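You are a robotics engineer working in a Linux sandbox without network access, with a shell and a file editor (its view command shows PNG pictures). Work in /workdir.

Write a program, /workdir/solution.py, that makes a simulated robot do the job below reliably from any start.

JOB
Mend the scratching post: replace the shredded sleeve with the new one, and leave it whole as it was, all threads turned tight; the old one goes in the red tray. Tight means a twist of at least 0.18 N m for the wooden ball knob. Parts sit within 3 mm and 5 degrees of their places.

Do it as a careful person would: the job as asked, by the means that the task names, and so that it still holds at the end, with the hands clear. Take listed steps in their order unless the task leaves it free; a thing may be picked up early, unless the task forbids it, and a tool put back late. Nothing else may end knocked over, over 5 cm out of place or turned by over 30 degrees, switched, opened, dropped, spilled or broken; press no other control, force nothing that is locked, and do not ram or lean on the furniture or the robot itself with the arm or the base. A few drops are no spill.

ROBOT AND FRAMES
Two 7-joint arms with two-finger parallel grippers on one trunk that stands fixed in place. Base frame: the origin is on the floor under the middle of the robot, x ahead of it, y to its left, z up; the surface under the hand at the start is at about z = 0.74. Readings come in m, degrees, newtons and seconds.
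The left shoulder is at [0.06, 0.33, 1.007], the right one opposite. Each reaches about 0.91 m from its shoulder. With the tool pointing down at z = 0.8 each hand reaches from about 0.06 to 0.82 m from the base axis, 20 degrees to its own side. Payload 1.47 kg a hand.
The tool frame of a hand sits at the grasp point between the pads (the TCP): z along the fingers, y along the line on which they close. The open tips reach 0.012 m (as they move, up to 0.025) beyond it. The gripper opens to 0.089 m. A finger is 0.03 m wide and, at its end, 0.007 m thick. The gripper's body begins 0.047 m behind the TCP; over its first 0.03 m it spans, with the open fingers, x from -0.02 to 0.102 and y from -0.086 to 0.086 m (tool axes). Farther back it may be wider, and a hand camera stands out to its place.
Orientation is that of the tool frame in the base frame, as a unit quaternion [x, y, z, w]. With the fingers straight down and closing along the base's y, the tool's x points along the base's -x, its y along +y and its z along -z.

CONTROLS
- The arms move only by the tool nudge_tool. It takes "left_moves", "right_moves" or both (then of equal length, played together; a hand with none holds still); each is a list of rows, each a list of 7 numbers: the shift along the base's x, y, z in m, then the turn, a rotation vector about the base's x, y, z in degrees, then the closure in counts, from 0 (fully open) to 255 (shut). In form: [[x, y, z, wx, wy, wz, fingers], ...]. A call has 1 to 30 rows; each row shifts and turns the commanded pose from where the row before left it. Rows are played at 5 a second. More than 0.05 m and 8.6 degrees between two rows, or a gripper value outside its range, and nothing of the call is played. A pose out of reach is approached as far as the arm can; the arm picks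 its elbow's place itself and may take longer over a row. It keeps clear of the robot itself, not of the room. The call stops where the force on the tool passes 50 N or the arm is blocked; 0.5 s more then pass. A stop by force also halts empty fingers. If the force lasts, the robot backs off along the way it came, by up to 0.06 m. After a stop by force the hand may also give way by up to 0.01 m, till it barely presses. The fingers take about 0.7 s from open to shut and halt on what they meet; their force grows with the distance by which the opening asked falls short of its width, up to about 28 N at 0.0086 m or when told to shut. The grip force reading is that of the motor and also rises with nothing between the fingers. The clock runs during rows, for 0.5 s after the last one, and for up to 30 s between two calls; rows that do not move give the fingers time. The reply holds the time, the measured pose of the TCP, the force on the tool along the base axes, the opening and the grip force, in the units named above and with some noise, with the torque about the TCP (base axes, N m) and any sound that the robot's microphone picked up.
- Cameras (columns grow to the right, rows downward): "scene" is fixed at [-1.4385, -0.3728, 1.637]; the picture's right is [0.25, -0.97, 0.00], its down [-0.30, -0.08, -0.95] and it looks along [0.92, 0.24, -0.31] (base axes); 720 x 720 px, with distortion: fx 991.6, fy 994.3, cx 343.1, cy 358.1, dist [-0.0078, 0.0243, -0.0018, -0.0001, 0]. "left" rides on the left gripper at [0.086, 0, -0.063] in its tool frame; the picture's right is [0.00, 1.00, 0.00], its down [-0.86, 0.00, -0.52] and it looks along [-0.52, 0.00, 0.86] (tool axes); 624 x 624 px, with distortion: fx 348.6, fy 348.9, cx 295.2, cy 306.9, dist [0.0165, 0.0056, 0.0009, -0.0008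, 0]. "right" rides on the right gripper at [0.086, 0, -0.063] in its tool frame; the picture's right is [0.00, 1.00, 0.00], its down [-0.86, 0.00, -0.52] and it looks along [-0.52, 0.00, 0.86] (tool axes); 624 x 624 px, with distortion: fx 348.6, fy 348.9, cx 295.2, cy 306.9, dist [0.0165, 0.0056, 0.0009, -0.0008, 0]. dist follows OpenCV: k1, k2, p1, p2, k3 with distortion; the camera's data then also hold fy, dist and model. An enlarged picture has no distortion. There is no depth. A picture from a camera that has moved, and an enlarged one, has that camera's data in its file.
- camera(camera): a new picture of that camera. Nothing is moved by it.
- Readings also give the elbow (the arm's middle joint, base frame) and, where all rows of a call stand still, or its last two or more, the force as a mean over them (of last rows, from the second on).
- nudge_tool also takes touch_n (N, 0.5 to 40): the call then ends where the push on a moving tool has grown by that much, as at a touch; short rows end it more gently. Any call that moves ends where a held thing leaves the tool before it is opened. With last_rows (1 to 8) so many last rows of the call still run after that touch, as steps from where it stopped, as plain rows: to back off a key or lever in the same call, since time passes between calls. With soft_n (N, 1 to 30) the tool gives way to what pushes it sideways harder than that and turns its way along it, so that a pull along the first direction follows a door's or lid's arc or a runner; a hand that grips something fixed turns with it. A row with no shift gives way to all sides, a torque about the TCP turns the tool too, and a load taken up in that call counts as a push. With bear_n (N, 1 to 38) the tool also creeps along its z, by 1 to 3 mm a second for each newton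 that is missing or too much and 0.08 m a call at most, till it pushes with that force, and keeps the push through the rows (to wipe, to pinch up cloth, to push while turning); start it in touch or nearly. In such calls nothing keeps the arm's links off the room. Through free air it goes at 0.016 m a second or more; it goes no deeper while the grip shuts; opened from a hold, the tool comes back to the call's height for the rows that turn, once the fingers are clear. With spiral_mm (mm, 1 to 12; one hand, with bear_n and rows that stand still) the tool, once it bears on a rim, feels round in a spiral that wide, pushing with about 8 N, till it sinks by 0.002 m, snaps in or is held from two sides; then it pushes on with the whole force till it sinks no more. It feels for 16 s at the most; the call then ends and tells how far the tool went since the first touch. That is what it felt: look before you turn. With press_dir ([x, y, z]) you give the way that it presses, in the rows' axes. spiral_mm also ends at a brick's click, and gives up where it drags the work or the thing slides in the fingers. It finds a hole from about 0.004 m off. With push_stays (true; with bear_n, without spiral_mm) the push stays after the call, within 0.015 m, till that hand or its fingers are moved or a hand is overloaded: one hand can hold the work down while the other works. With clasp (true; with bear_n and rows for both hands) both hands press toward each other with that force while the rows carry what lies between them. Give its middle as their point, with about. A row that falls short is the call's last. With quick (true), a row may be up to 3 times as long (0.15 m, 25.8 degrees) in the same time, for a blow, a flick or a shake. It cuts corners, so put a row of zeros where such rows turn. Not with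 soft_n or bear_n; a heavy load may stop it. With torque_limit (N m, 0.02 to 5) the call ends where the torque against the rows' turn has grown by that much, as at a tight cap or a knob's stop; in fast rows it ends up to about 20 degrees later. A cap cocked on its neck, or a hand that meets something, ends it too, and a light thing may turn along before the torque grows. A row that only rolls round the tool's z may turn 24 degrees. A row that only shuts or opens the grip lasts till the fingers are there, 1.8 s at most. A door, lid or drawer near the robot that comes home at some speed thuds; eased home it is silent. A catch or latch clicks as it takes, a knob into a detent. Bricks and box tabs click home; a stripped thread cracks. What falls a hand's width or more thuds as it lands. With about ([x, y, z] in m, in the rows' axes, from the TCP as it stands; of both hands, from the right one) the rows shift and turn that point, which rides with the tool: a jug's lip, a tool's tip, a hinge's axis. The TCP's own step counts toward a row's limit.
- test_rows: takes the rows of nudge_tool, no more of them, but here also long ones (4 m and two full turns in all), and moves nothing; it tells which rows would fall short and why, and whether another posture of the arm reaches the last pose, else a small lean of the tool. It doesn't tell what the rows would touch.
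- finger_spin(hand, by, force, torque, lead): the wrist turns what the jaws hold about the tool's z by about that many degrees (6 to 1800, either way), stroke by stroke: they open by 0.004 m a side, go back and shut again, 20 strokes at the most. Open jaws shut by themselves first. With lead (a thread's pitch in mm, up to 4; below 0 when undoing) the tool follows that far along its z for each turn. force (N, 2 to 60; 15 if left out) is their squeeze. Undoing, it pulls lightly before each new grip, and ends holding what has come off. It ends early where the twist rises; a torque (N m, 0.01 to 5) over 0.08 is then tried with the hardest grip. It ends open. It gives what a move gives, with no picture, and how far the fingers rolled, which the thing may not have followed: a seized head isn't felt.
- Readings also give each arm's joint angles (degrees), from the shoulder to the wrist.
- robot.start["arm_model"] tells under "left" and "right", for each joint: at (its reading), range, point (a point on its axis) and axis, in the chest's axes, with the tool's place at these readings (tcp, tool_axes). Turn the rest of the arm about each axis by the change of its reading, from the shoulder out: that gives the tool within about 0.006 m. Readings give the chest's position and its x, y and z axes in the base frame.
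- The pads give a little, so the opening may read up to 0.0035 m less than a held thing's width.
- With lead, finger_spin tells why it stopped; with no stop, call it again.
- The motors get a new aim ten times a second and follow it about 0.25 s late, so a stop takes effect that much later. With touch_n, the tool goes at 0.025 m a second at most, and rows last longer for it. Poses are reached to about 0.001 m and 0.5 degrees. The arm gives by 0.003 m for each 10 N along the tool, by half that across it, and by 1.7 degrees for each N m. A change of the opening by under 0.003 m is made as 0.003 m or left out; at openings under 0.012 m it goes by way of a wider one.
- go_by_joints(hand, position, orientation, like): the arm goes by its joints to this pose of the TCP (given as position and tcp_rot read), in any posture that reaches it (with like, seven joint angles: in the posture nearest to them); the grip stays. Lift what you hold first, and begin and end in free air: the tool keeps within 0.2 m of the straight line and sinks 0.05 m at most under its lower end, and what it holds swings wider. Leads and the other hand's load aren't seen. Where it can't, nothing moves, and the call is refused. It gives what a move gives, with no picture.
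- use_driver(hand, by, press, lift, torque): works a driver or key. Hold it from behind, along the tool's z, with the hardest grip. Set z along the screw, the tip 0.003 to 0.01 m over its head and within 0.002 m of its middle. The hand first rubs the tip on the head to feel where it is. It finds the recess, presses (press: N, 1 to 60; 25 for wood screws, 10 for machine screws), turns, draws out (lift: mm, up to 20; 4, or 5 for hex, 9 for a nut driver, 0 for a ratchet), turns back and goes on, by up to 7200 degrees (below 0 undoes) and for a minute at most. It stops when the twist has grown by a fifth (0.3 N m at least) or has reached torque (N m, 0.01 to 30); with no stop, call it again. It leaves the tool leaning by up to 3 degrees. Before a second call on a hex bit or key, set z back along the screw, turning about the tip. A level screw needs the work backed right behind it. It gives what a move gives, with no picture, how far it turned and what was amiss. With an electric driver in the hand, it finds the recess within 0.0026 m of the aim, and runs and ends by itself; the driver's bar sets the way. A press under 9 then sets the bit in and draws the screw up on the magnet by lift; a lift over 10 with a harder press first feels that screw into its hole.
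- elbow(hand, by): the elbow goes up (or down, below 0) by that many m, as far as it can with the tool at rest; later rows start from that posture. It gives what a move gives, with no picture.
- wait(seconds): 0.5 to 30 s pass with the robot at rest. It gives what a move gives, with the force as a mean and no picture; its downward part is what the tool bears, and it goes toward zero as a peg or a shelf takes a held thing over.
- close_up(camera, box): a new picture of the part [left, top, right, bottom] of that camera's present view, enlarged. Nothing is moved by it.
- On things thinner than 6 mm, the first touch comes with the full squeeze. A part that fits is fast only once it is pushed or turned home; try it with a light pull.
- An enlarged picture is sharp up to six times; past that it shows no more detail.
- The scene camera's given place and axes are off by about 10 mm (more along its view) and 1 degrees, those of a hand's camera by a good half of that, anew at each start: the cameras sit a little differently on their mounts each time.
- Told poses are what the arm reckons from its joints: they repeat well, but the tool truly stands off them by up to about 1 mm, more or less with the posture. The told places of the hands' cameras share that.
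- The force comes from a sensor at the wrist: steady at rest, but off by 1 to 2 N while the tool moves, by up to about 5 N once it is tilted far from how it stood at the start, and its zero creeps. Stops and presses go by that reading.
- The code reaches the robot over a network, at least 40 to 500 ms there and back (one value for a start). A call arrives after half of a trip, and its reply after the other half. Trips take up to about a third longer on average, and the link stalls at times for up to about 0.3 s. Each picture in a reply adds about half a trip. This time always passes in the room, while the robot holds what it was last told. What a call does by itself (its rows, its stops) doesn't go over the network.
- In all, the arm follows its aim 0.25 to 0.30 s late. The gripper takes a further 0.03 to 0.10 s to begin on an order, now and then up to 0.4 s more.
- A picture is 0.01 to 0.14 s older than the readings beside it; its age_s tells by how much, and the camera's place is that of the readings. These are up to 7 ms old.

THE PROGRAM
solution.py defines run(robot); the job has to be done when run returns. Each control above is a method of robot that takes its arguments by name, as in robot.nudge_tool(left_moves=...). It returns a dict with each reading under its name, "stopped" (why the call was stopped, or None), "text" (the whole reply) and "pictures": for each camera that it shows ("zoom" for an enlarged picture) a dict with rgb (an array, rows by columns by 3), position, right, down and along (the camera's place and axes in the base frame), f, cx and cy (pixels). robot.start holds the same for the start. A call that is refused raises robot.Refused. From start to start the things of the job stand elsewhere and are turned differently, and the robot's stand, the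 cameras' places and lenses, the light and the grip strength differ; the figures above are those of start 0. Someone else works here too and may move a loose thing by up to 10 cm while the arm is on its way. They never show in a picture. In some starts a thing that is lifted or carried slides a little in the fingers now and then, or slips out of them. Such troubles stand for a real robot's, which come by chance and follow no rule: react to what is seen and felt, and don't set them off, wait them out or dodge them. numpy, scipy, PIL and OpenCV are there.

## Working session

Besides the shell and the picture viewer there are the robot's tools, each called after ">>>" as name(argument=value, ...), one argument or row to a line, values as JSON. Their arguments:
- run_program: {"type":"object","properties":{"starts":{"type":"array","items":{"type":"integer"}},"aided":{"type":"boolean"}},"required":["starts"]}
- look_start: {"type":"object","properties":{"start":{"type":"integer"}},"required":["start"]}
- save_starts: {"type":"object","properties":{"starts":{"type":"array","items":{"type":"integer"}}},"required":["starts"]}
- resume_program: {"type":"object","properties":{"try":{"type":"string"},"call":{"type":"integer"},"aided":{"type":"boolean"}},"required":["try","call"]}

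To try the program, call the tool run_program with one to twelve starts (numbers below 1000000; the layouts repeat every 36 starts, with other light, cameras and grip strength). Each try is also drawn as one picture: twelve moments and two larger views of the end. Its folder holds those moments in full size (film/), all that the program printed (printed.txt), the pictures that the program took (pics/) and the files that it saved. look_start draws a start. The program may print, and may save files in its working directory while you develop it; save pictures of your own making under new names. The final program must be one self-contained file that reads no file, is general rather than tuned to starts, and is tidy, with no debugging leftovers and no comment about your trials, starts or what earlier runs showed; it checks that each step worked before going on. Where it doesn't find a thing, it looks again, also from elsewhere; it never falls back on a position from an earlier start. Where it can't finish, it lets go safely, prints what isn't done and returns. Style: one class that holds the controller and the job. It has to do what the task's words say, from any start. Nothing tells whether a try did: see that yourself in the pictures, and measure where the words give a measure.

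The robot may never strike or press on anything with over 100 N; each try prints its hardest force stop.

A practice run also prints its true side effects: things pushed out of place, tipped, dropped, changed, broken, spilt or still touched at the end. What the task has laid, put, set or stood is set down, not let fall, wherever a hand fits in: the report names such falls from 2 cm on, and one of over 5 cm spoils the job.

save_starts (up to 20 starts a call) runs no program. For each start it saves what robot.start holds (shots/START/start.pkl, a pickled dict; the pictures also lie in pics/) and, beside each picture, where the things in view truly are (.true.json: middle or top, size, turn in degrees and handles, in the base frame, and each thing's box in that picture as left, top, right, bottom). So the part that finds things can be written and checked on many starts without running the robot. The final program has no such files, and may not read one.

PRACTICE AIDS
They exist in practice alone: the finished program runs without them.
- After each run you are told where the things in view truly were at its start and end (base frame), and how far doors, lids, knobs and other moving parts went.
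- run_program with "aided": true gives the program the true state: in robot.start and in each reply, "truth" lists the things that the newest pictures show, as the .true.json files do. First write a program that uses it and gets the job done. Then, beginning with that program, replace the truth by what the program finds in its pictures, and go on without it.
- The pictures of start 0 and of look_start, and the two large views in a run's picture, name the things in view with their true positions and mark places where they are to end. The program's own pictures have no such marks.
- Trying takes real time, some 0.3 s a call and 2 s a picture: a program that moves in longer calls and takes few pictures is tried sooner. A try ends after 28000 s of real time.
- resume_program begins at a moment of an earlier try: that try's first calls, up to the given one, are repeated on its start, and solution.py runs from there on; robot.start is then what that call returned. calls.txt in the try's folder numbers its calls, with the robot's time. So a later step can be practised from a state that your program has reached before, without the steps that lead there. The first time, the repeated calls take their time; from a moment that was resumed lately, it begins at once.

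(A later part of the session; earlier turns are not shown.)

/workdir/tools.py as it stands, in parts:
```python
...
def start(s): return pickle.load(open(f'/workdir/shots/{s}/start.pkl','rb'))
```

View /workdir/v/m0.jpg

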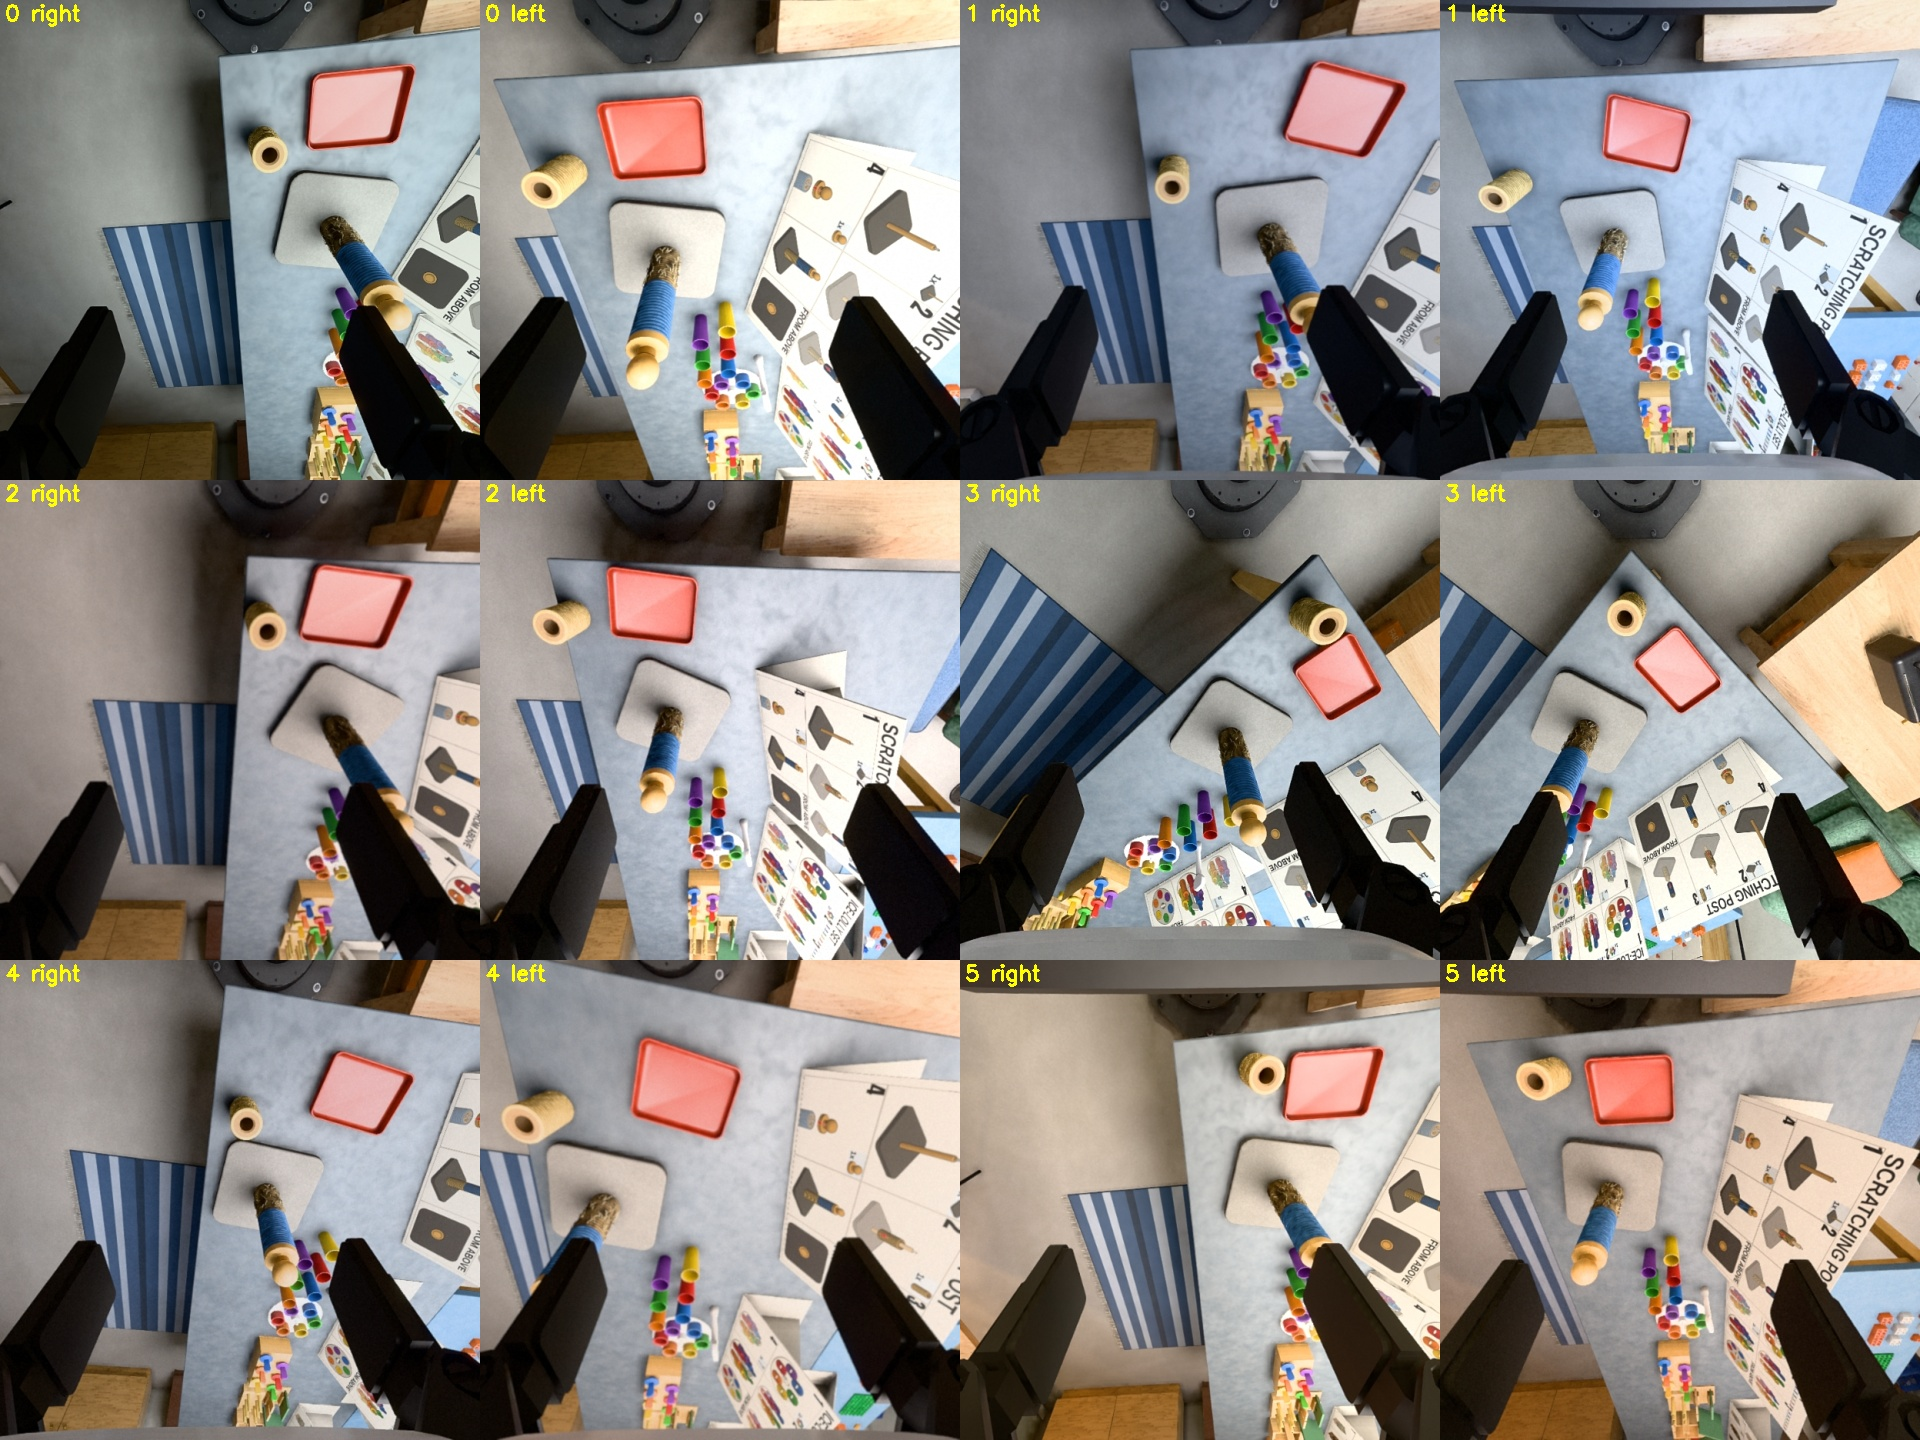

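View /workdir/v/m3.jpg

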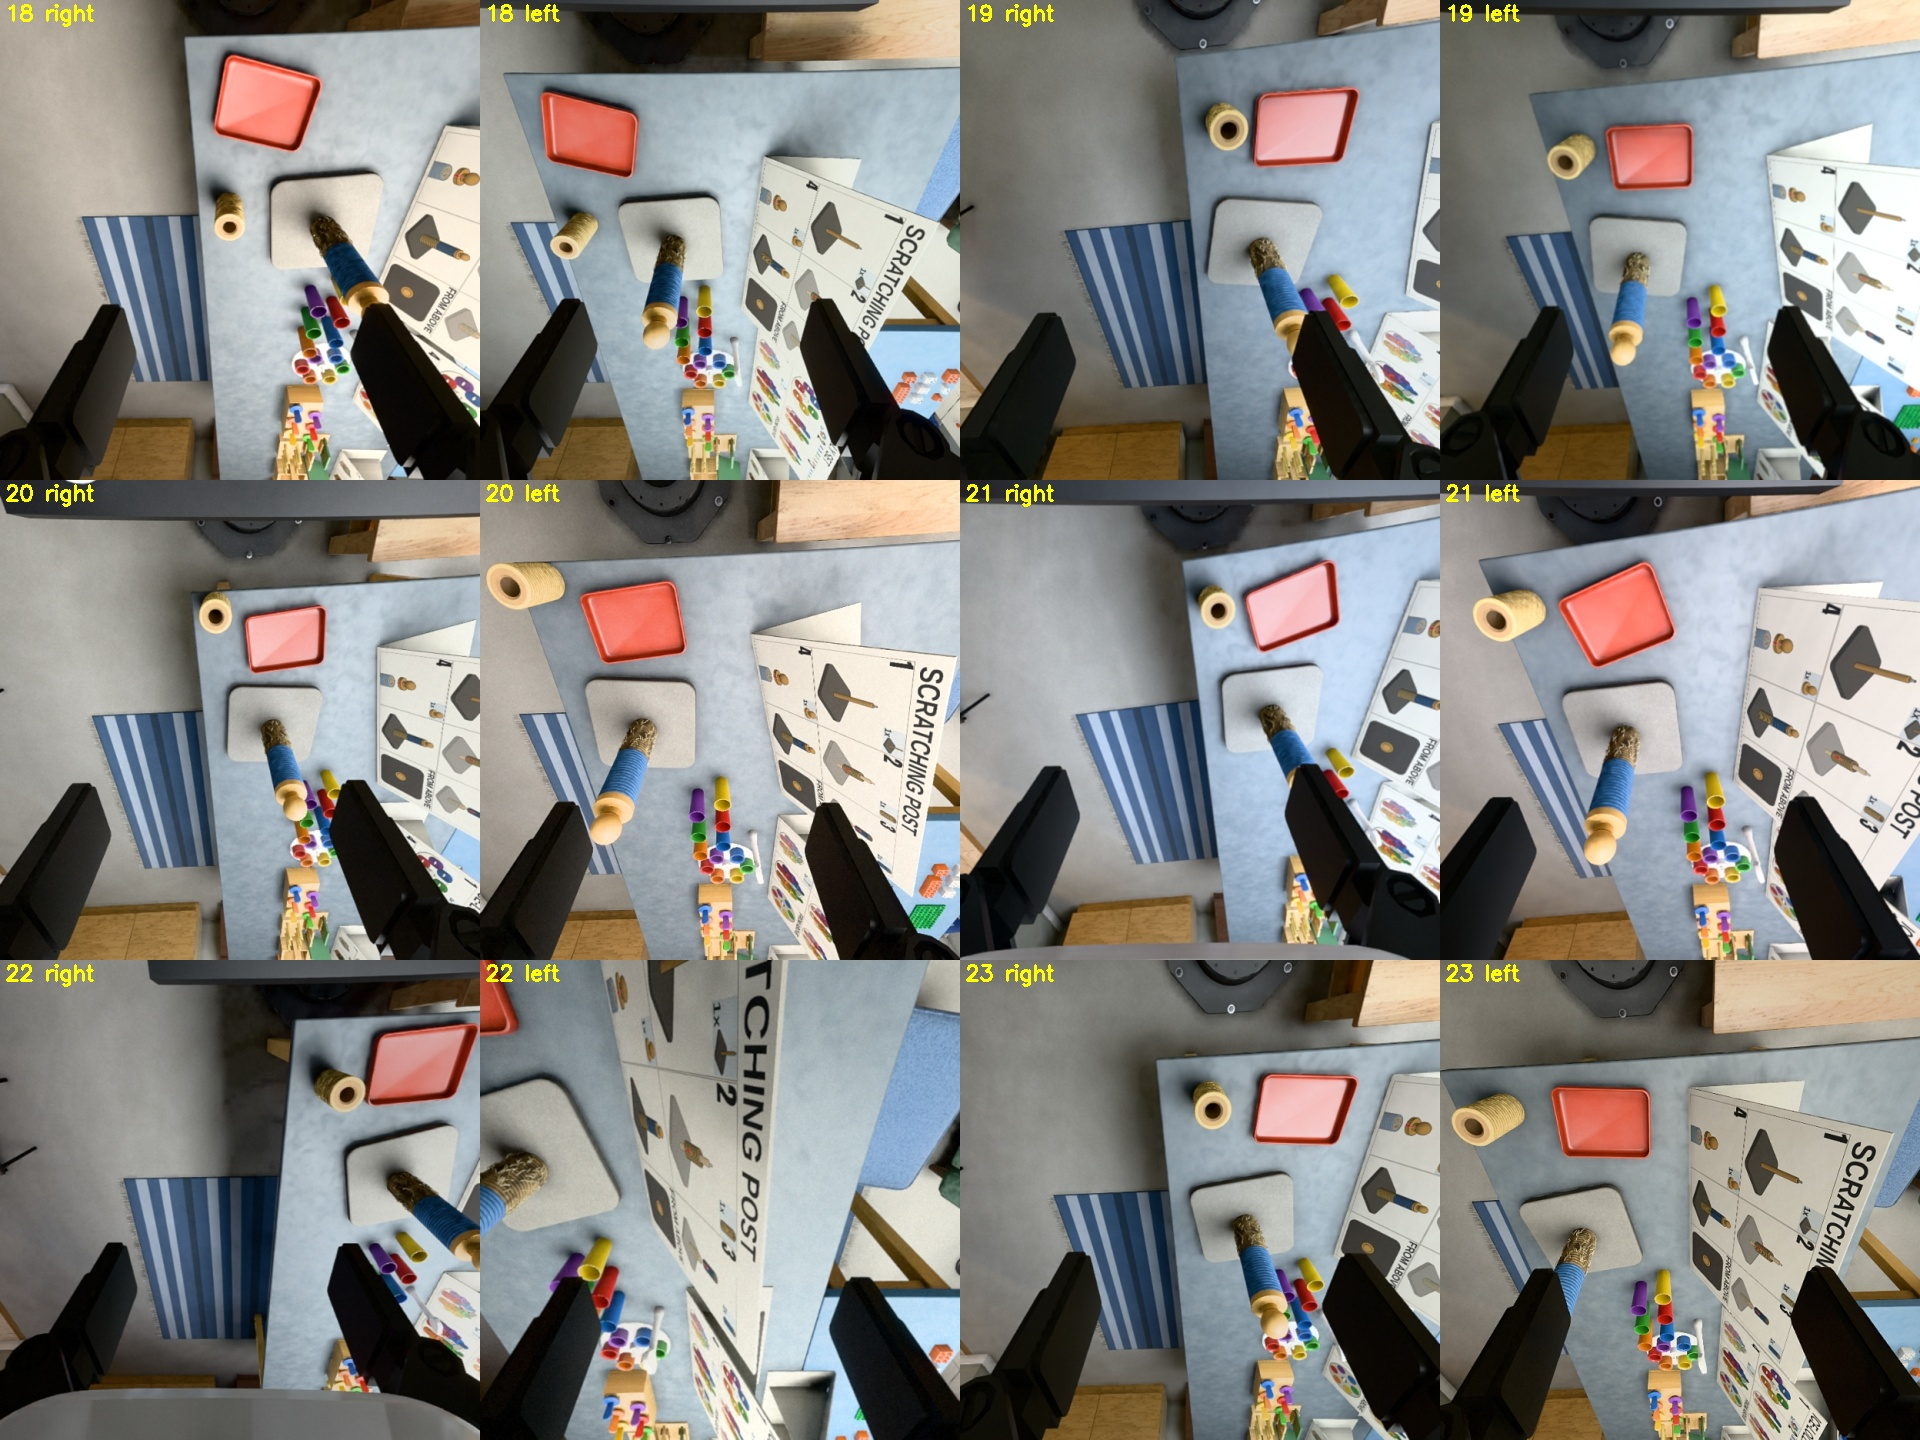

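View /workdir/v/m5.jpg

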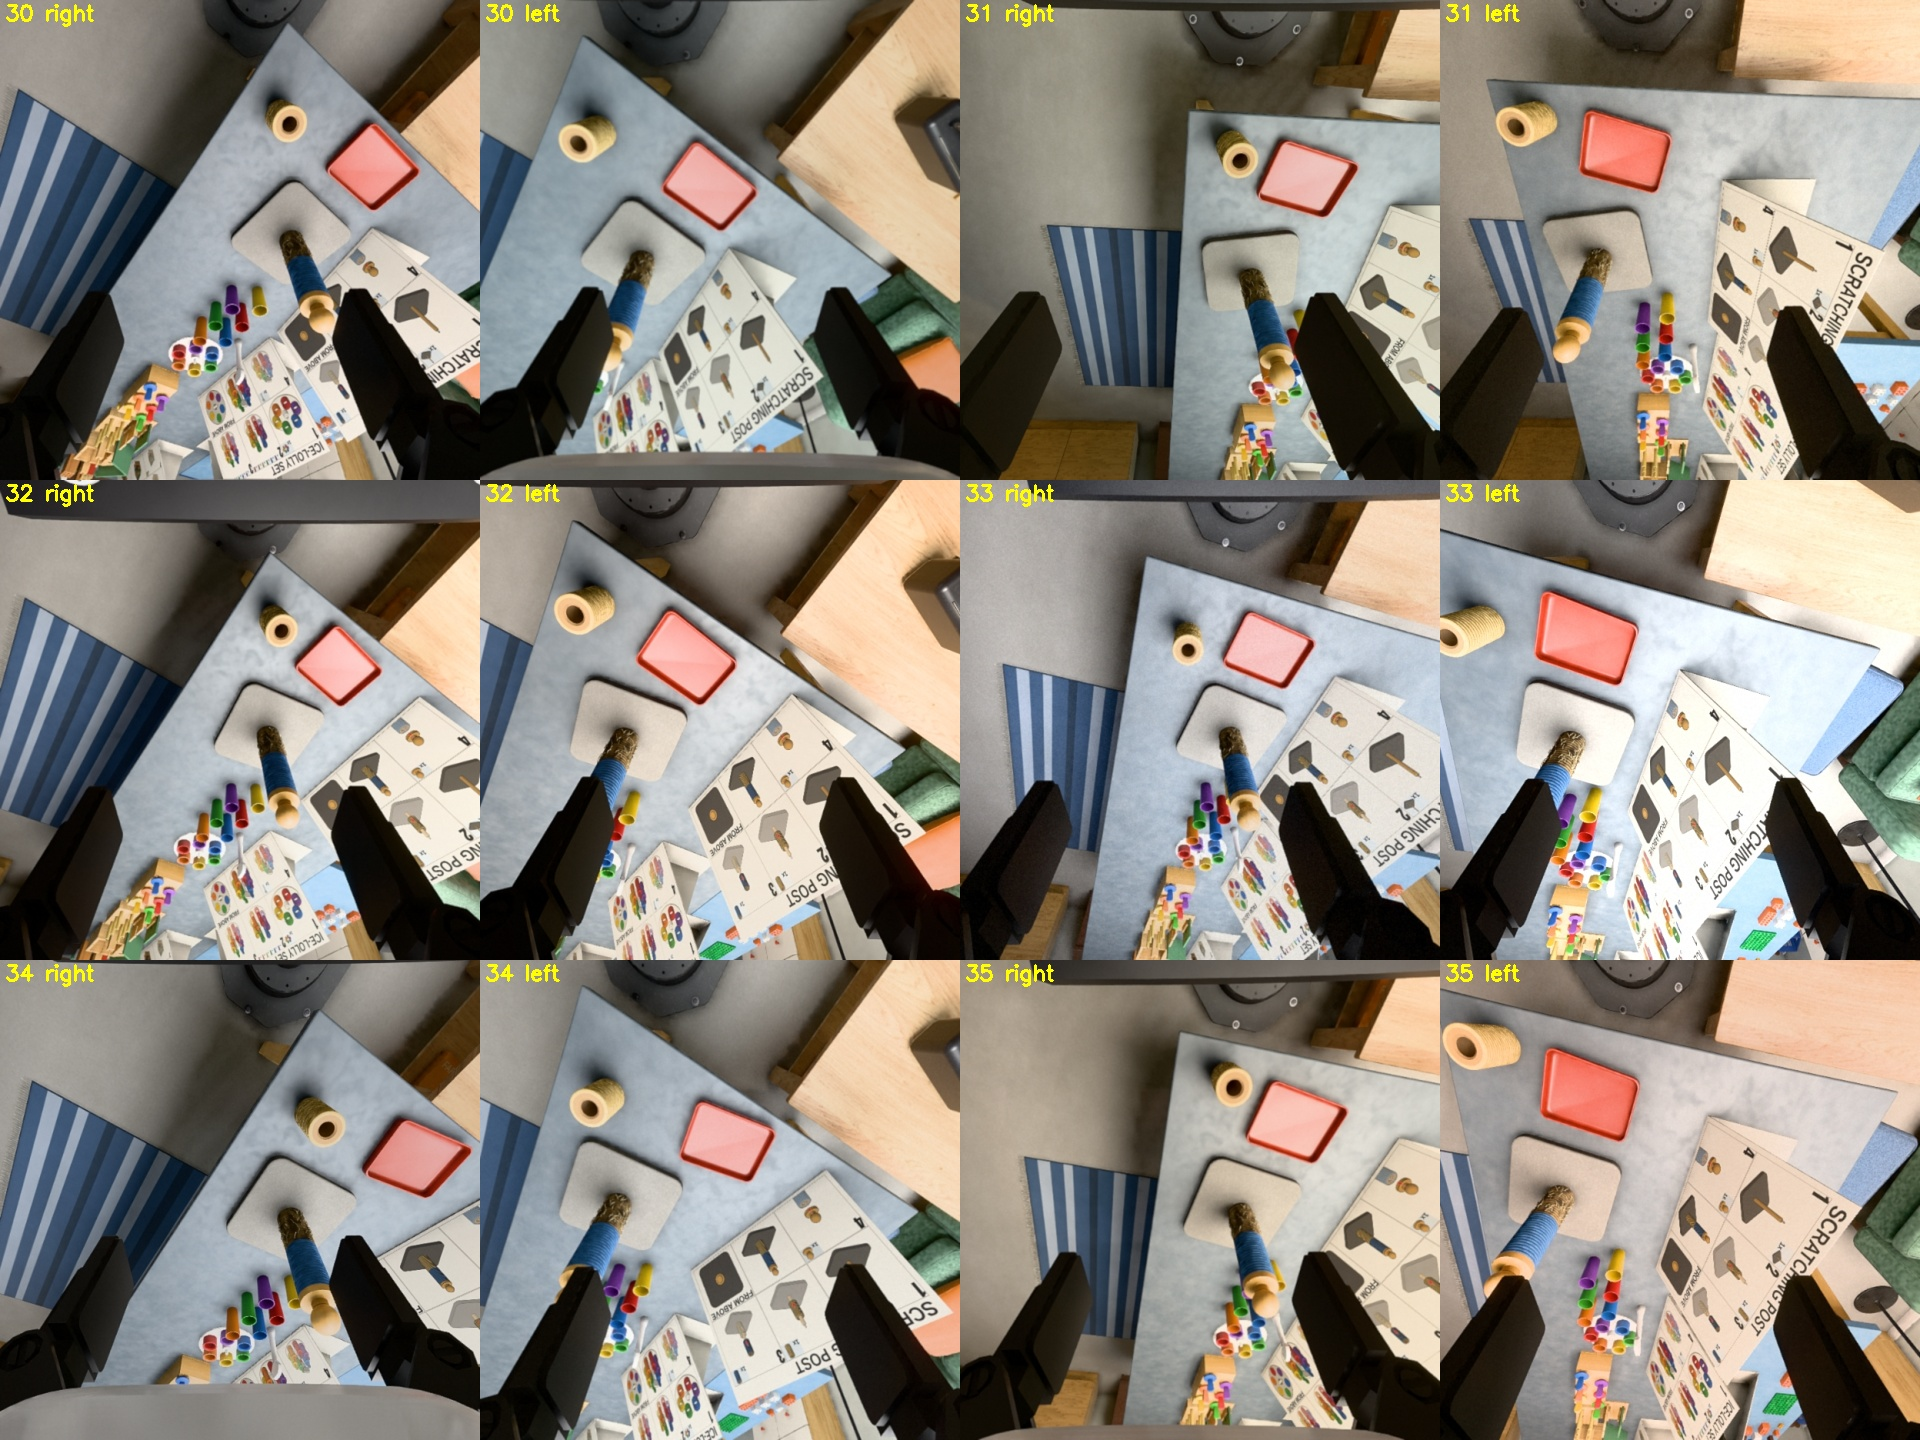

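```bash
cd /workdir; cat > devbase.py <<'E'
import numpy as np, cv2, pickle
from scipy.spatial.transform import Rotation as Rot
def orient(yaw, tilt=0.0):
    """tool pointing down, tilted by tilt so that the fingers point along yaw"""
    return Rot.from_euler('z',yaw,degrees=True)*Rot.from_euler('y',180-tilt,degrees=True)
class Dev:
    def __init__(s,robot):
        s.r=robot; s.last=robot.start; s.grip={'left':0,'right':0}; s.n=0
    def pos(s,h): return np.array(s.last[h+'_position'])
    def rot(s,h): return Rot.from_quat(s.last[h+'_tcp_rot'])
    def say(s,tag,h):
        l=s.last
        print(tag,'t',l['time'],'p',l[h+'_position'],'F',l[h+'_contact_force'],'T',l[h+'_ft_torque'],'w',l[h+'_gripper_width'],'gf',l[h+'_finger_force'],'q',l[h+'_joint angles'],'stop',l['stopped'])
    def extra(s):
        print('   >>',' | '.join(x for x in s.last['text'].split('\n') if not x.startswith(('left_','right_','chest','time'))))
    def move(s,h,p=None,R=None,step=0.04,astep=8,tag='move',**kw):
        p0,R0=s.pos(h),s.rot(h)
        d=np.zeros(3) if p is None else np.array(p)-p0
        w=np.zeros(3) if R is None else (R*R0.inv()).as_rotvec(degrees=True)
        n=int(max(1,np.ceil(np.linalg.norm(d)/step),np.ceil(np.linalg.norm(w)/astep)))
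        rows=[[*(d/n),*(w/n),s.grip[h]] for _ in range(n)]
        rows=[[float(x) for x in r] for r in rows]
        for i in range(0,n,30):
            s.last=s.r.nudge_tool(**{h+'_moves':rows[i:i+30]},**kw)
            if s.last['stopped']: break
        s.say(tag,h); s.extra()
        return s.last
    def close(s,h,c,n=1):
        s.grip[h]=c
        s.last=s.r.nudge_tool(**{h+'_moves':[[0,0,0,0,0,0,c]]*n}); s.say('grip',h); s.extra()
    def pic(s,c,name,box=None):
        r=s.r.camera(camera=c) if box is None else s.r.close_up(camera=c,box=[int(b) for b in box])
        p=list(r['pictures'].values())[0]
        cv2.imwrite(name+'.png',p['rgb'][:,:,::-1]); pickle.dump(r,open(name+'.pkl','wb'))
        print('pic',name,{k:(v if k!='rgb' else v.shape) for k,v in p.items()})
        return p
    def things(s,r=None):
        r=r or s.r.start
        t=r['truth']
        if isinstance(t,dict): t=t['things']
        return {x['name']:x for x in t}
def proj(p,X):
    d=np.asarray(X)-p['position']; z=d@p['along']
    return np.array([p['cx']+p['f']*(d@p['right'])/z,p['cy']+p.get('fy',p['f'])*(d@p['down'])/z])
E
cat devbase.py > solution.py; cat >> solution.py <<'E'
def run(robot):
    d=Dev(robot)
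    print(robot.start['truth'])
    T=d.things()
    k=np.array(T['wooden ball knob']['centre'])
    d.move('left',[0.30,0.40,1.2]); print(d.last.keys(), d.last['pictures'].keys())
    d.move('right',[0.45,0.15,1.15],orient(90,0))
    d.pic('right','leaf0')
    d.move('right',[0.50,0.10,1.12],orient(80,20))
    p=d.pic('right','leaf1')
    d.move('right',[0.42,0.0,1.12],orient(40,0))
    d.move('right',[k[0]-0.09,k[1]-0.075,1.02],orient(40,50))
    p=d.pic('right','side0')
    u=proj(p,k)
    d.pic('right','side0z',[u[0]-80,u[1]-80,u[0]+80,u[1]+80])
    d.move('right',[k[0]-0.09,k[1]-0.075,1.1],orient(40,0))
    d.move('right',[k[0],k[1],1.08],orient(40,0))
    d.pic('right','top0')
    d.move('right',[k[0],k[1],1.012])
    d.pic('right','top1')
    d.close('right',255)
    d.pic('right','top2')
    d.last=robot.finger_spin(hand='right',by=-360,lead=-1.5,force=30); d.say('spin','right'); d.extra()
    d.pic('right','top3')
    d.last=robot.finger_spin(hand='right',by=-1800,lead=-1.5,force=30); d.say('spin','right'); d.extra()
    d.pic('right','top4')
E
```

```text
(no output)
```

>>> run_program(
  starts=[0],
  aided=true,
)

```text
start 0: the program ran to its end; ended at 31 s after 20 calls; force stops 0; side effects: none; picture: runs/003_start0/film.png
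truly, at the start (base frame, m): scratching post base middle [0.573, 0.133, 0.861], turned -6.0 degrees; new sleeve middle [0.402, -0.024, 0.791], turned -179.0 degrees; blue sleeve middle [0.573, 0.133, 0.917], turned -6.0 degrees; wooden ball knob middle [0.573, 0.133, 0.997], turned -6.0 degrees; shredded sleeve middle [0.573, 0.133, 0.815], turned -6.0 degrees; post scrap top [0.349, 0.131, 0.744], turned 4.0 degrees; red tray middle [0.349, 0.131, 0.752], turned 4.0 degrees
truly, at the end (base frame, m): scratching post base middle [0.573, 0.133, 0.861], turned -6.0 degrees; new sleeve middle [0.402, -0.024, 0.791], turned -179.0 degrees; blue sleeve middle [0.573, 0.133, 0.917], turned -6.0 degrees; wooden ball knob middle [0.573, 0.133, 0.997], turned -6.0 degrees; shredded sleeve middle [0.573, 0.133, 0.815], turned -6.0 degrees; post scrap top [0.349, 0.131, 0.744], turned 4.0 degrees; yellow lolly mould middle [0.735, 0.26, 0.779], turned 4.0 degrees; red tray middle [0.349, 0.131, 0.752], turned 4.0 degrees; purple lolly mould middle [0.777, 0.202, 0.779], turned 4.0 degrees; leaflet middle [0.561, 0.44, 0.873], turned -10.0 degrees; red lolly mould middle [0.811, 0.265, 0.779], turned 4.0 degrees; green lolly mould middle [0.853, 0.207, 0.779], turned 4.0 degrees
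3, 0.01] w 0.0888 gf 0.1 q [32.7, 66.9, 118.9, 19.0, -109.8, 120.2, -167.9] stop None
   >> right hand out of reach, approached as far as the arm can: row 2 (row 2: joint 7 at its end (1 is at the shoulder); short by 0.022 m and 0.0 degrees) | right joints allow a turn about the tool's z of: [340.0, -10.0]
pic top1 {'position': array([0.4825, 0.0538, 1.1172]), 'right': array([-0.6448,  0.7644,  0.0056]), 'down': array([0.6498, 0.5443, 0.5307]), 'along': array([ 0.4026,  0.3457, -0.8476]), 'f': 348.6, 'cx': 295.2, 'cy': 306.9, 'fy': 348.9, 'dist': array([ 0.0165,  0.0056,  0.0009, -0.0008,  0.    ]), 'model': 'radial', 'age_s': 0.042, 'rgb': (624, 624, 3)}
grip t 23.8 p [0.5477, 0.1102, 1.0542] F [0.0, 0.0, -0.1] T [0.0, -0.01, 0.01] w 0.0 gf 22.9 q [32.7, 66.9, 118.9, 19.0, -109.7, 120.2, -167.9] stop None
   >> right joints allow a turn about the tool's z of: [340.0, -10.0]
pic top2 {'position': array([0.4825, 0.0538, 1.1173]), 'right': array([-0.6449,  0.7643,  0.0055]), 'down': array([0.6496, 0.5443, 0.5308]), 'along': array([ 0.4027,  0.3458, -0.8475]), 'f': 348.6, 'cx': 295.2, 'cy': 306.9, 'fy': 348.9, 'dist': array([ 0.0165,  0.0056,  0.0009, -0.0008,  0.    ]), 'model': 'radial', 'age_s': 0.023, 'rgb': (624, 624, 3)}
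spin t 26.8 p [0.5477, 0.1102, 1.0542] F [0.0, 0.1, -0.3] T [-0.01, -0.01, 0.01] w 0.0 gf 22.7 q [32.7, 66.9, 118.9, 19.0, -109.7, 120.2, -167.9] stop the jaws are shut, and hold nothing
   >> fingers rolled: 0.0 | strokes: 0 | stopped: the jaws are shut, and hold nothing
pic top3 {'position': array([0.4822, 0.0537, 1.117 ]), 'right': array([-0.6445,  0.7645,  0.0071]), 'down': array([0.6503, 0.5434, 0.531 ]), 'along': array([ 0.4021,  0.3468, -0.8474]), 'f': 348.6, 'cx': 295.2, 'cy': 306.9, 'fy': 348.9, 'dist': array([ 0.0165,  0.0056,  0.0009, -0.0008,  0.    ]), 'model': 'radial', 'age_s': 0.03, 'rgb': (624, 624, 3)}
spin t 29.8 p [0.5477, 0.1102, 1.0541] F [-0.1, 0.1, 0.2] T [-0.02, -0.03, 0.0] w 0.0 gf 21.9 q [34.0, 66.3, 118.5, 16.8, -110.4, 119.8, -168.9] stop the jaws are shut, and hold nothing
   >> fingers rolled: 0.0 | strokes: 0 | stopped: the jaws are shut, and hold nothing
pic top4 {'position': array([0.4824, 0.0538, 1.1172]), 'right': array([-0.6448,  0.7643,  0.0055]), 'down': array([0.6491, 0.5439, 0.5319]), 'along': array([ 0.4035,  0.3465, -0.8469]), 'f': 348.6, 'cx': 295.2, 'cy': 306.9, 'fy': 348.9, 'dist': array([ 0.0165,  0.0056,  0.0009, -0.0008,  0.    ]), 'model': 'radial', 'age_s': 0.018, 'rgb': (624, 624, 3)}
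```

```bash
cd /workdir; ls runs/003_start0 runs/003_start0/pics; grep -v '^pic' runs/003_start0/printed.txt | cut -c1-420; cat runs/003_start0/calls.txt | cut -c1-200
```

```text
runs/003_start0:
calls.txt
film
film.png
leaf0.pkl
leaf0.png
leaf1.pkl
leaf1.png
pics
printed.txt
side0.pkl
side0.png
side0z.pkl
side0z.png
solution.py
top0.pkl
top0.png
top1.pkl
top1.png
top2.pkl
top2.png
top3.pkl
top3.png
top4.pkl
top4.png

runs/003_start0/pics:
000_left.json
000_left.png
000_right.json
000_right.png
000_scene.json
000_scene.png
003_right.json
003_right.png
006_right.json
006_right.png
010_right.json
010_right.png
011_zoom.json
011_zoom.png
015_right.json
015_right.png
017_right.json
017_right.png
020_right.json
020_right.png
022_right.json
022_right.png
025_right.json
025_right.png
[{'name': 'scratching post base', 'centre': [0.573, 0.133, 0.861], 'size': [0.22, 0.22, 0.242], 'yaw': -6.0, 'tilt': 0, 'foot_top_z': [0.74, 0.982]}, {'name': 'new sleeve', 'centre': [0.402, -0.024, 0.791], 'size': [0.056, 0.056, 0.102], 'yaw': -179.0, 'tilt': 0, 'foot_top_z': [0.74, 0.842]}, {'name': 'blue sleeve', 'centre': [0.573, 0.133, 0.917], 'size': [0.056, 0.056, 0.102], 'yaw': -6.0, 'tilt': 0, 'foot_top_z': 
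move t 1.8 p [0.2996, 0.4009, 1.2] F [-0.1, -0.6, -0.1] T [0.08, -0.01, -0.01] w 0.0888 gf 0.0 q [58.5, -52.6, -29.9, 107.0, -26.6, 118.6, -154.4] stop None
   >> left joints allow a turn about the tool's z of: [70.0, -360.0]
dict_keys(['stopped', 'text', 'time', 'left_position', 'left_tcp_rot', 'left_contact_force', 'left_ft_torque', 'left_gripper_width', 'left_finger_force', 'left_joint angles', 'left_elbow', 'right_position', 'right_tcp_rot', 'right_contact_force', 'right_ft_torque', 'right_gripper_width', 'right_finger_force', 'right_joint angles', 'right_elbow', "left joints allow a turn about the tool's z of", 'chest position', 'che
move t 4.9 p [0.4347, 0.093, 1.163] F [-0.1, -0.1, -0.1] T [0.0, -0.02, 0.01] w 0.0888 gf 0.2 q [20.0, 57.1, 114.1, 42.7, -81.3, 129.0, -175.3] stop None
   >> right hand out of reach, approached as far as the arm can: row 10 (row 10: joint 7 at its end (1 is at the shoulder); short by 0.019 m and 7.0 degrees) | right joints allow a turn about the tool's z of: [350.0, 0.0]
move t 6.9 p [0.4627, 0.0954, 1.1438] F [0.1, 0.1, 0.0] T [-0.02, 0.01, 0.01] w 0.0888 gf 0.0 q [11.9, 70.8, 131.6, 59.7, -92.8, 126.4, -175.1] stop None
   >> right hand out of reach, approached as far as the arm can: row 2 (row 2: joint 7 at its end (1 is at the shoulder); short by 0.018 m and 6.0 degrees) | right joints allow a turn about the tool's z of: [350.0, 0.0]
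move t 9.5 p [0.4205, -0.0008, 1.1195] F [0.0, 0.0, -0.1] T [0.0, -0.02, 0.0] w 0.0888 gf 0.1 q [-0.6, 78.1, 137.3, 80.9, -82.0, 137.9, -131.0] stop None
   >> right joints allow a turn about the tool's z of: [340.0, -40.0]
move t 11.9 p [0.4825, 0.058, 1.0202] F [-0.5, 0.6, -0.8] T [0.0, -0.12, -0.09] w 0.0888 gf 0.1 q [-29.0, 102.9, 117.7, 131.8, -123.4, 90.0, -129.5] stop None
   >> right joints allow a turn about the tool's z of: [310.0, -50.0]
move t 16.2 p [0.4843, 0.0583, 1.0998] F [0.0, 0.1, 0.1] T [-0.01, 0.0, 0.0] w 0.0888 gf 0.0 q [5.2, 67.8, 118.8, 61.2, -82.0, 124.6, -145.2] stop None
   >> right joints allow a turn about the tool's z of: [320.0, -30.0]
move t 17.9 p [0.5296, 0.0956, 1.0896] F [-0.2, 0.2, 0.0] T [-0.03, -0.04, 0.0] w 0.0888 gf 0.1 q [29.2, 61.6, 104.8, 22.6, -91.6, 121.5, -165.0] stop None
   >> right hand out of reach, approached as far as the arm can: row 2 (row 2: the arm is stretched; short by 0.019 m and 0.0 degrees) | right joints allow a turn about the tool's z of: [340.0, -10.0]
move t 21.4 p [0.5477, 0.1101, 1.0541] F [-0.2, 0.1, -0.1] T [-0.01, -0.03, 0.01] w 0.0888 gf 0.1 q [32.7, 66.9, 118.9, 19.0, -109.8, 120.2, -167.9] stop None
   >> right hand out of reach, approached as far as the arm can: row 2 (row 2: joint 7 at its end (1 is at the shoulder); short by 0.022 m and 0.0 degrees) | right joints allow a turn about the tool's z of: [340.0, -10.0]
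grip t 23.8 p [0.5477, 0.1102, 1.0542] F [0.0, 0.0, -0.1] T [0.0, -0.01, 0.01] w 0.0 gf 22.9 q [32.7, 66.9, 118.9, 19.0, -109.7, 120.2, -167.9] stop None
   >> right joints allow a turn about the tool's z of: [340.0, -10.0]
spin t 26.8 p [0.5477, 0.1102, 1.0542] F [0.0, 0.1, -0.3] T [-0.01, -0.01, 0.01] w 0.0 gf 22.7 q [32.7, 66.9, 118.9, 19.0, -109.7, 120.2, -167.9] stop the jaws are shut, and hold nothing
   >> fingers rolled: 0.0 | strokes: 0 | stopped: the jaws are shut, and hold nothing
spin t 29.8 p [0.5477, 0.1102, 1.0541] F [-0.1, 0.1, 0.2] T [-0.02, -0.03, 0.0] w 0.0 gf 21.9 q [34.0, 66.3, 118.5, 16.8, -110.4, 119.8, -168.9] stop the jaws are shut, and hold nothing
   >> fingers rolled: 0.0 | strokes: 0 | stopped: the jaws are shut, and hold nothing
1 1.8 s nudge_tool
2 4.9 s nudge_tool
3 5.3 s camera
4 6.9 s nudge_tool
5 7.3 s camera
6 9.5 s nudge_tool
7 11.9 s nudge_tool
8 12.3 s camera
9 12.9 s close_up
10 16.2 s nudge_tool
11 17.9 s nudge_tool
12 18.3 s camera
13 21.4 s nudge_tool
14 21.7 s camera
15 23.8 s nudge_tool
16 24.2 s camera
17 26.8 s finger_spin
18 27.2 s camera
19 29.8 s finger_spin
20 30.2 s camera
```

View /workdir/runs/003_start0/film.png

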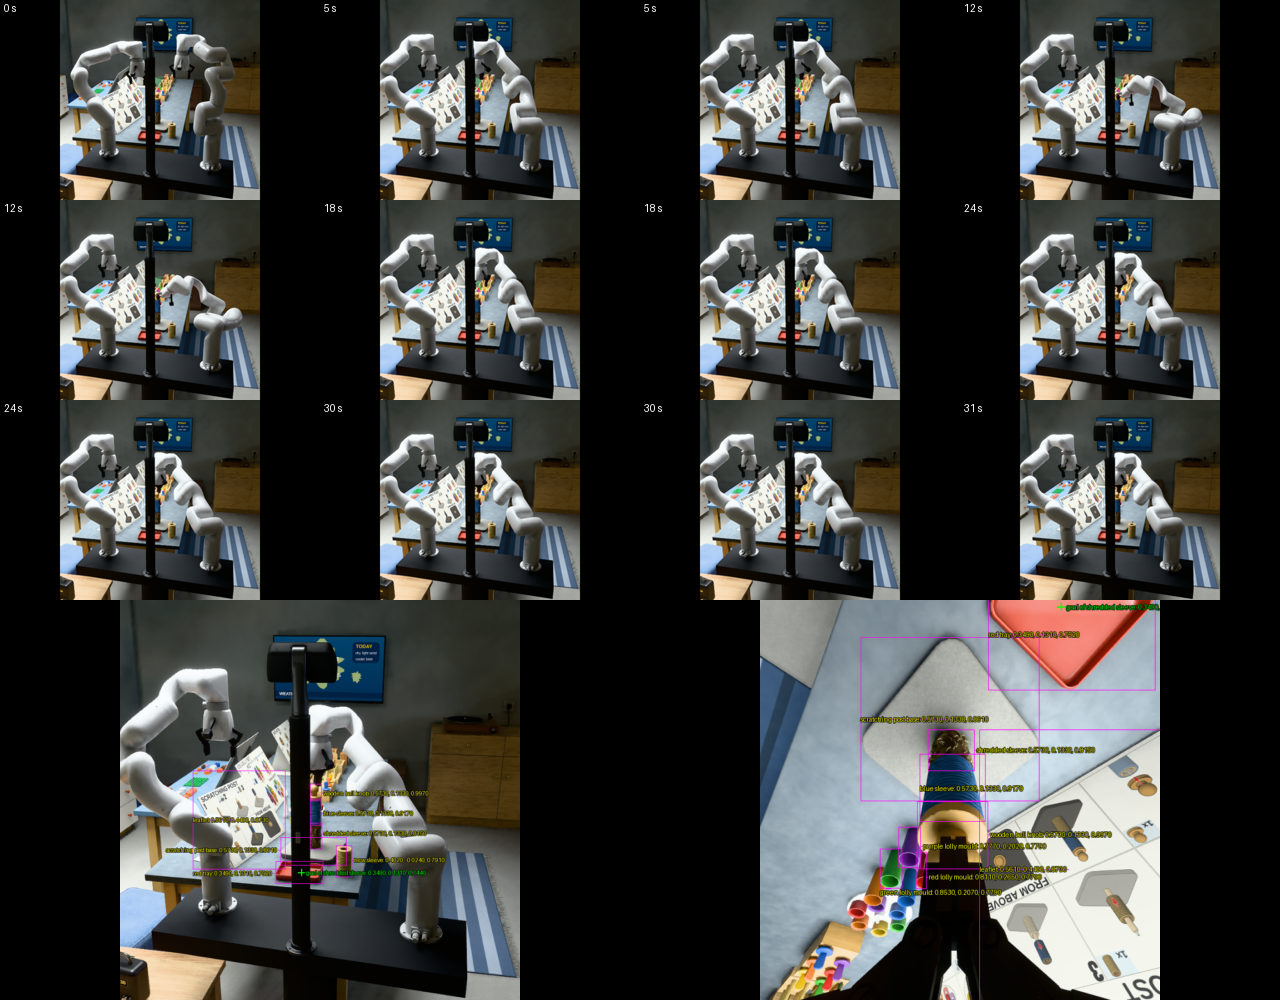

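```bash
cd /workdir/runs/003_start0; python3 -c "
import cv2,numpy as np
ims=[cv2.resize(cv2.imread(n+'.png'),(624,624)) for n in ['leaf0','leaf1','side0','side0z']]
print([cv2.imread(n+'.png').shape for n in ['leaf0','leaf1','side0','side0z']])
ims[0]=ims[0][::-1,::-1];ims[1]=ims[1][::-1,::-1]
cv2.imwrite('/workdir/v/a.png',np.vstack([np.hstack(ims[:2]),np.hstack(ims[2:])]))"; grep '^pic side0z' printed.txt
```

```text
[(624, 624, 3), (624, 624, 3), (624, 624, 3), (624, 624, 3)]
pic side0z {'position': array([ 0.4031, -0.0093,  0.9969]), 'right': array([-0.6405,  0.7679,  0.0014]), 'down': array([0.1219, 0.0999, 0.9875]), 'along': array([ 0.7582,  0.6326, -0.1577]), 'f': 1360.7, 'cx': 312.4, 'cy': 98.0, 'age_s': 0.039, 'rgb': (624, 624, 3)}
```

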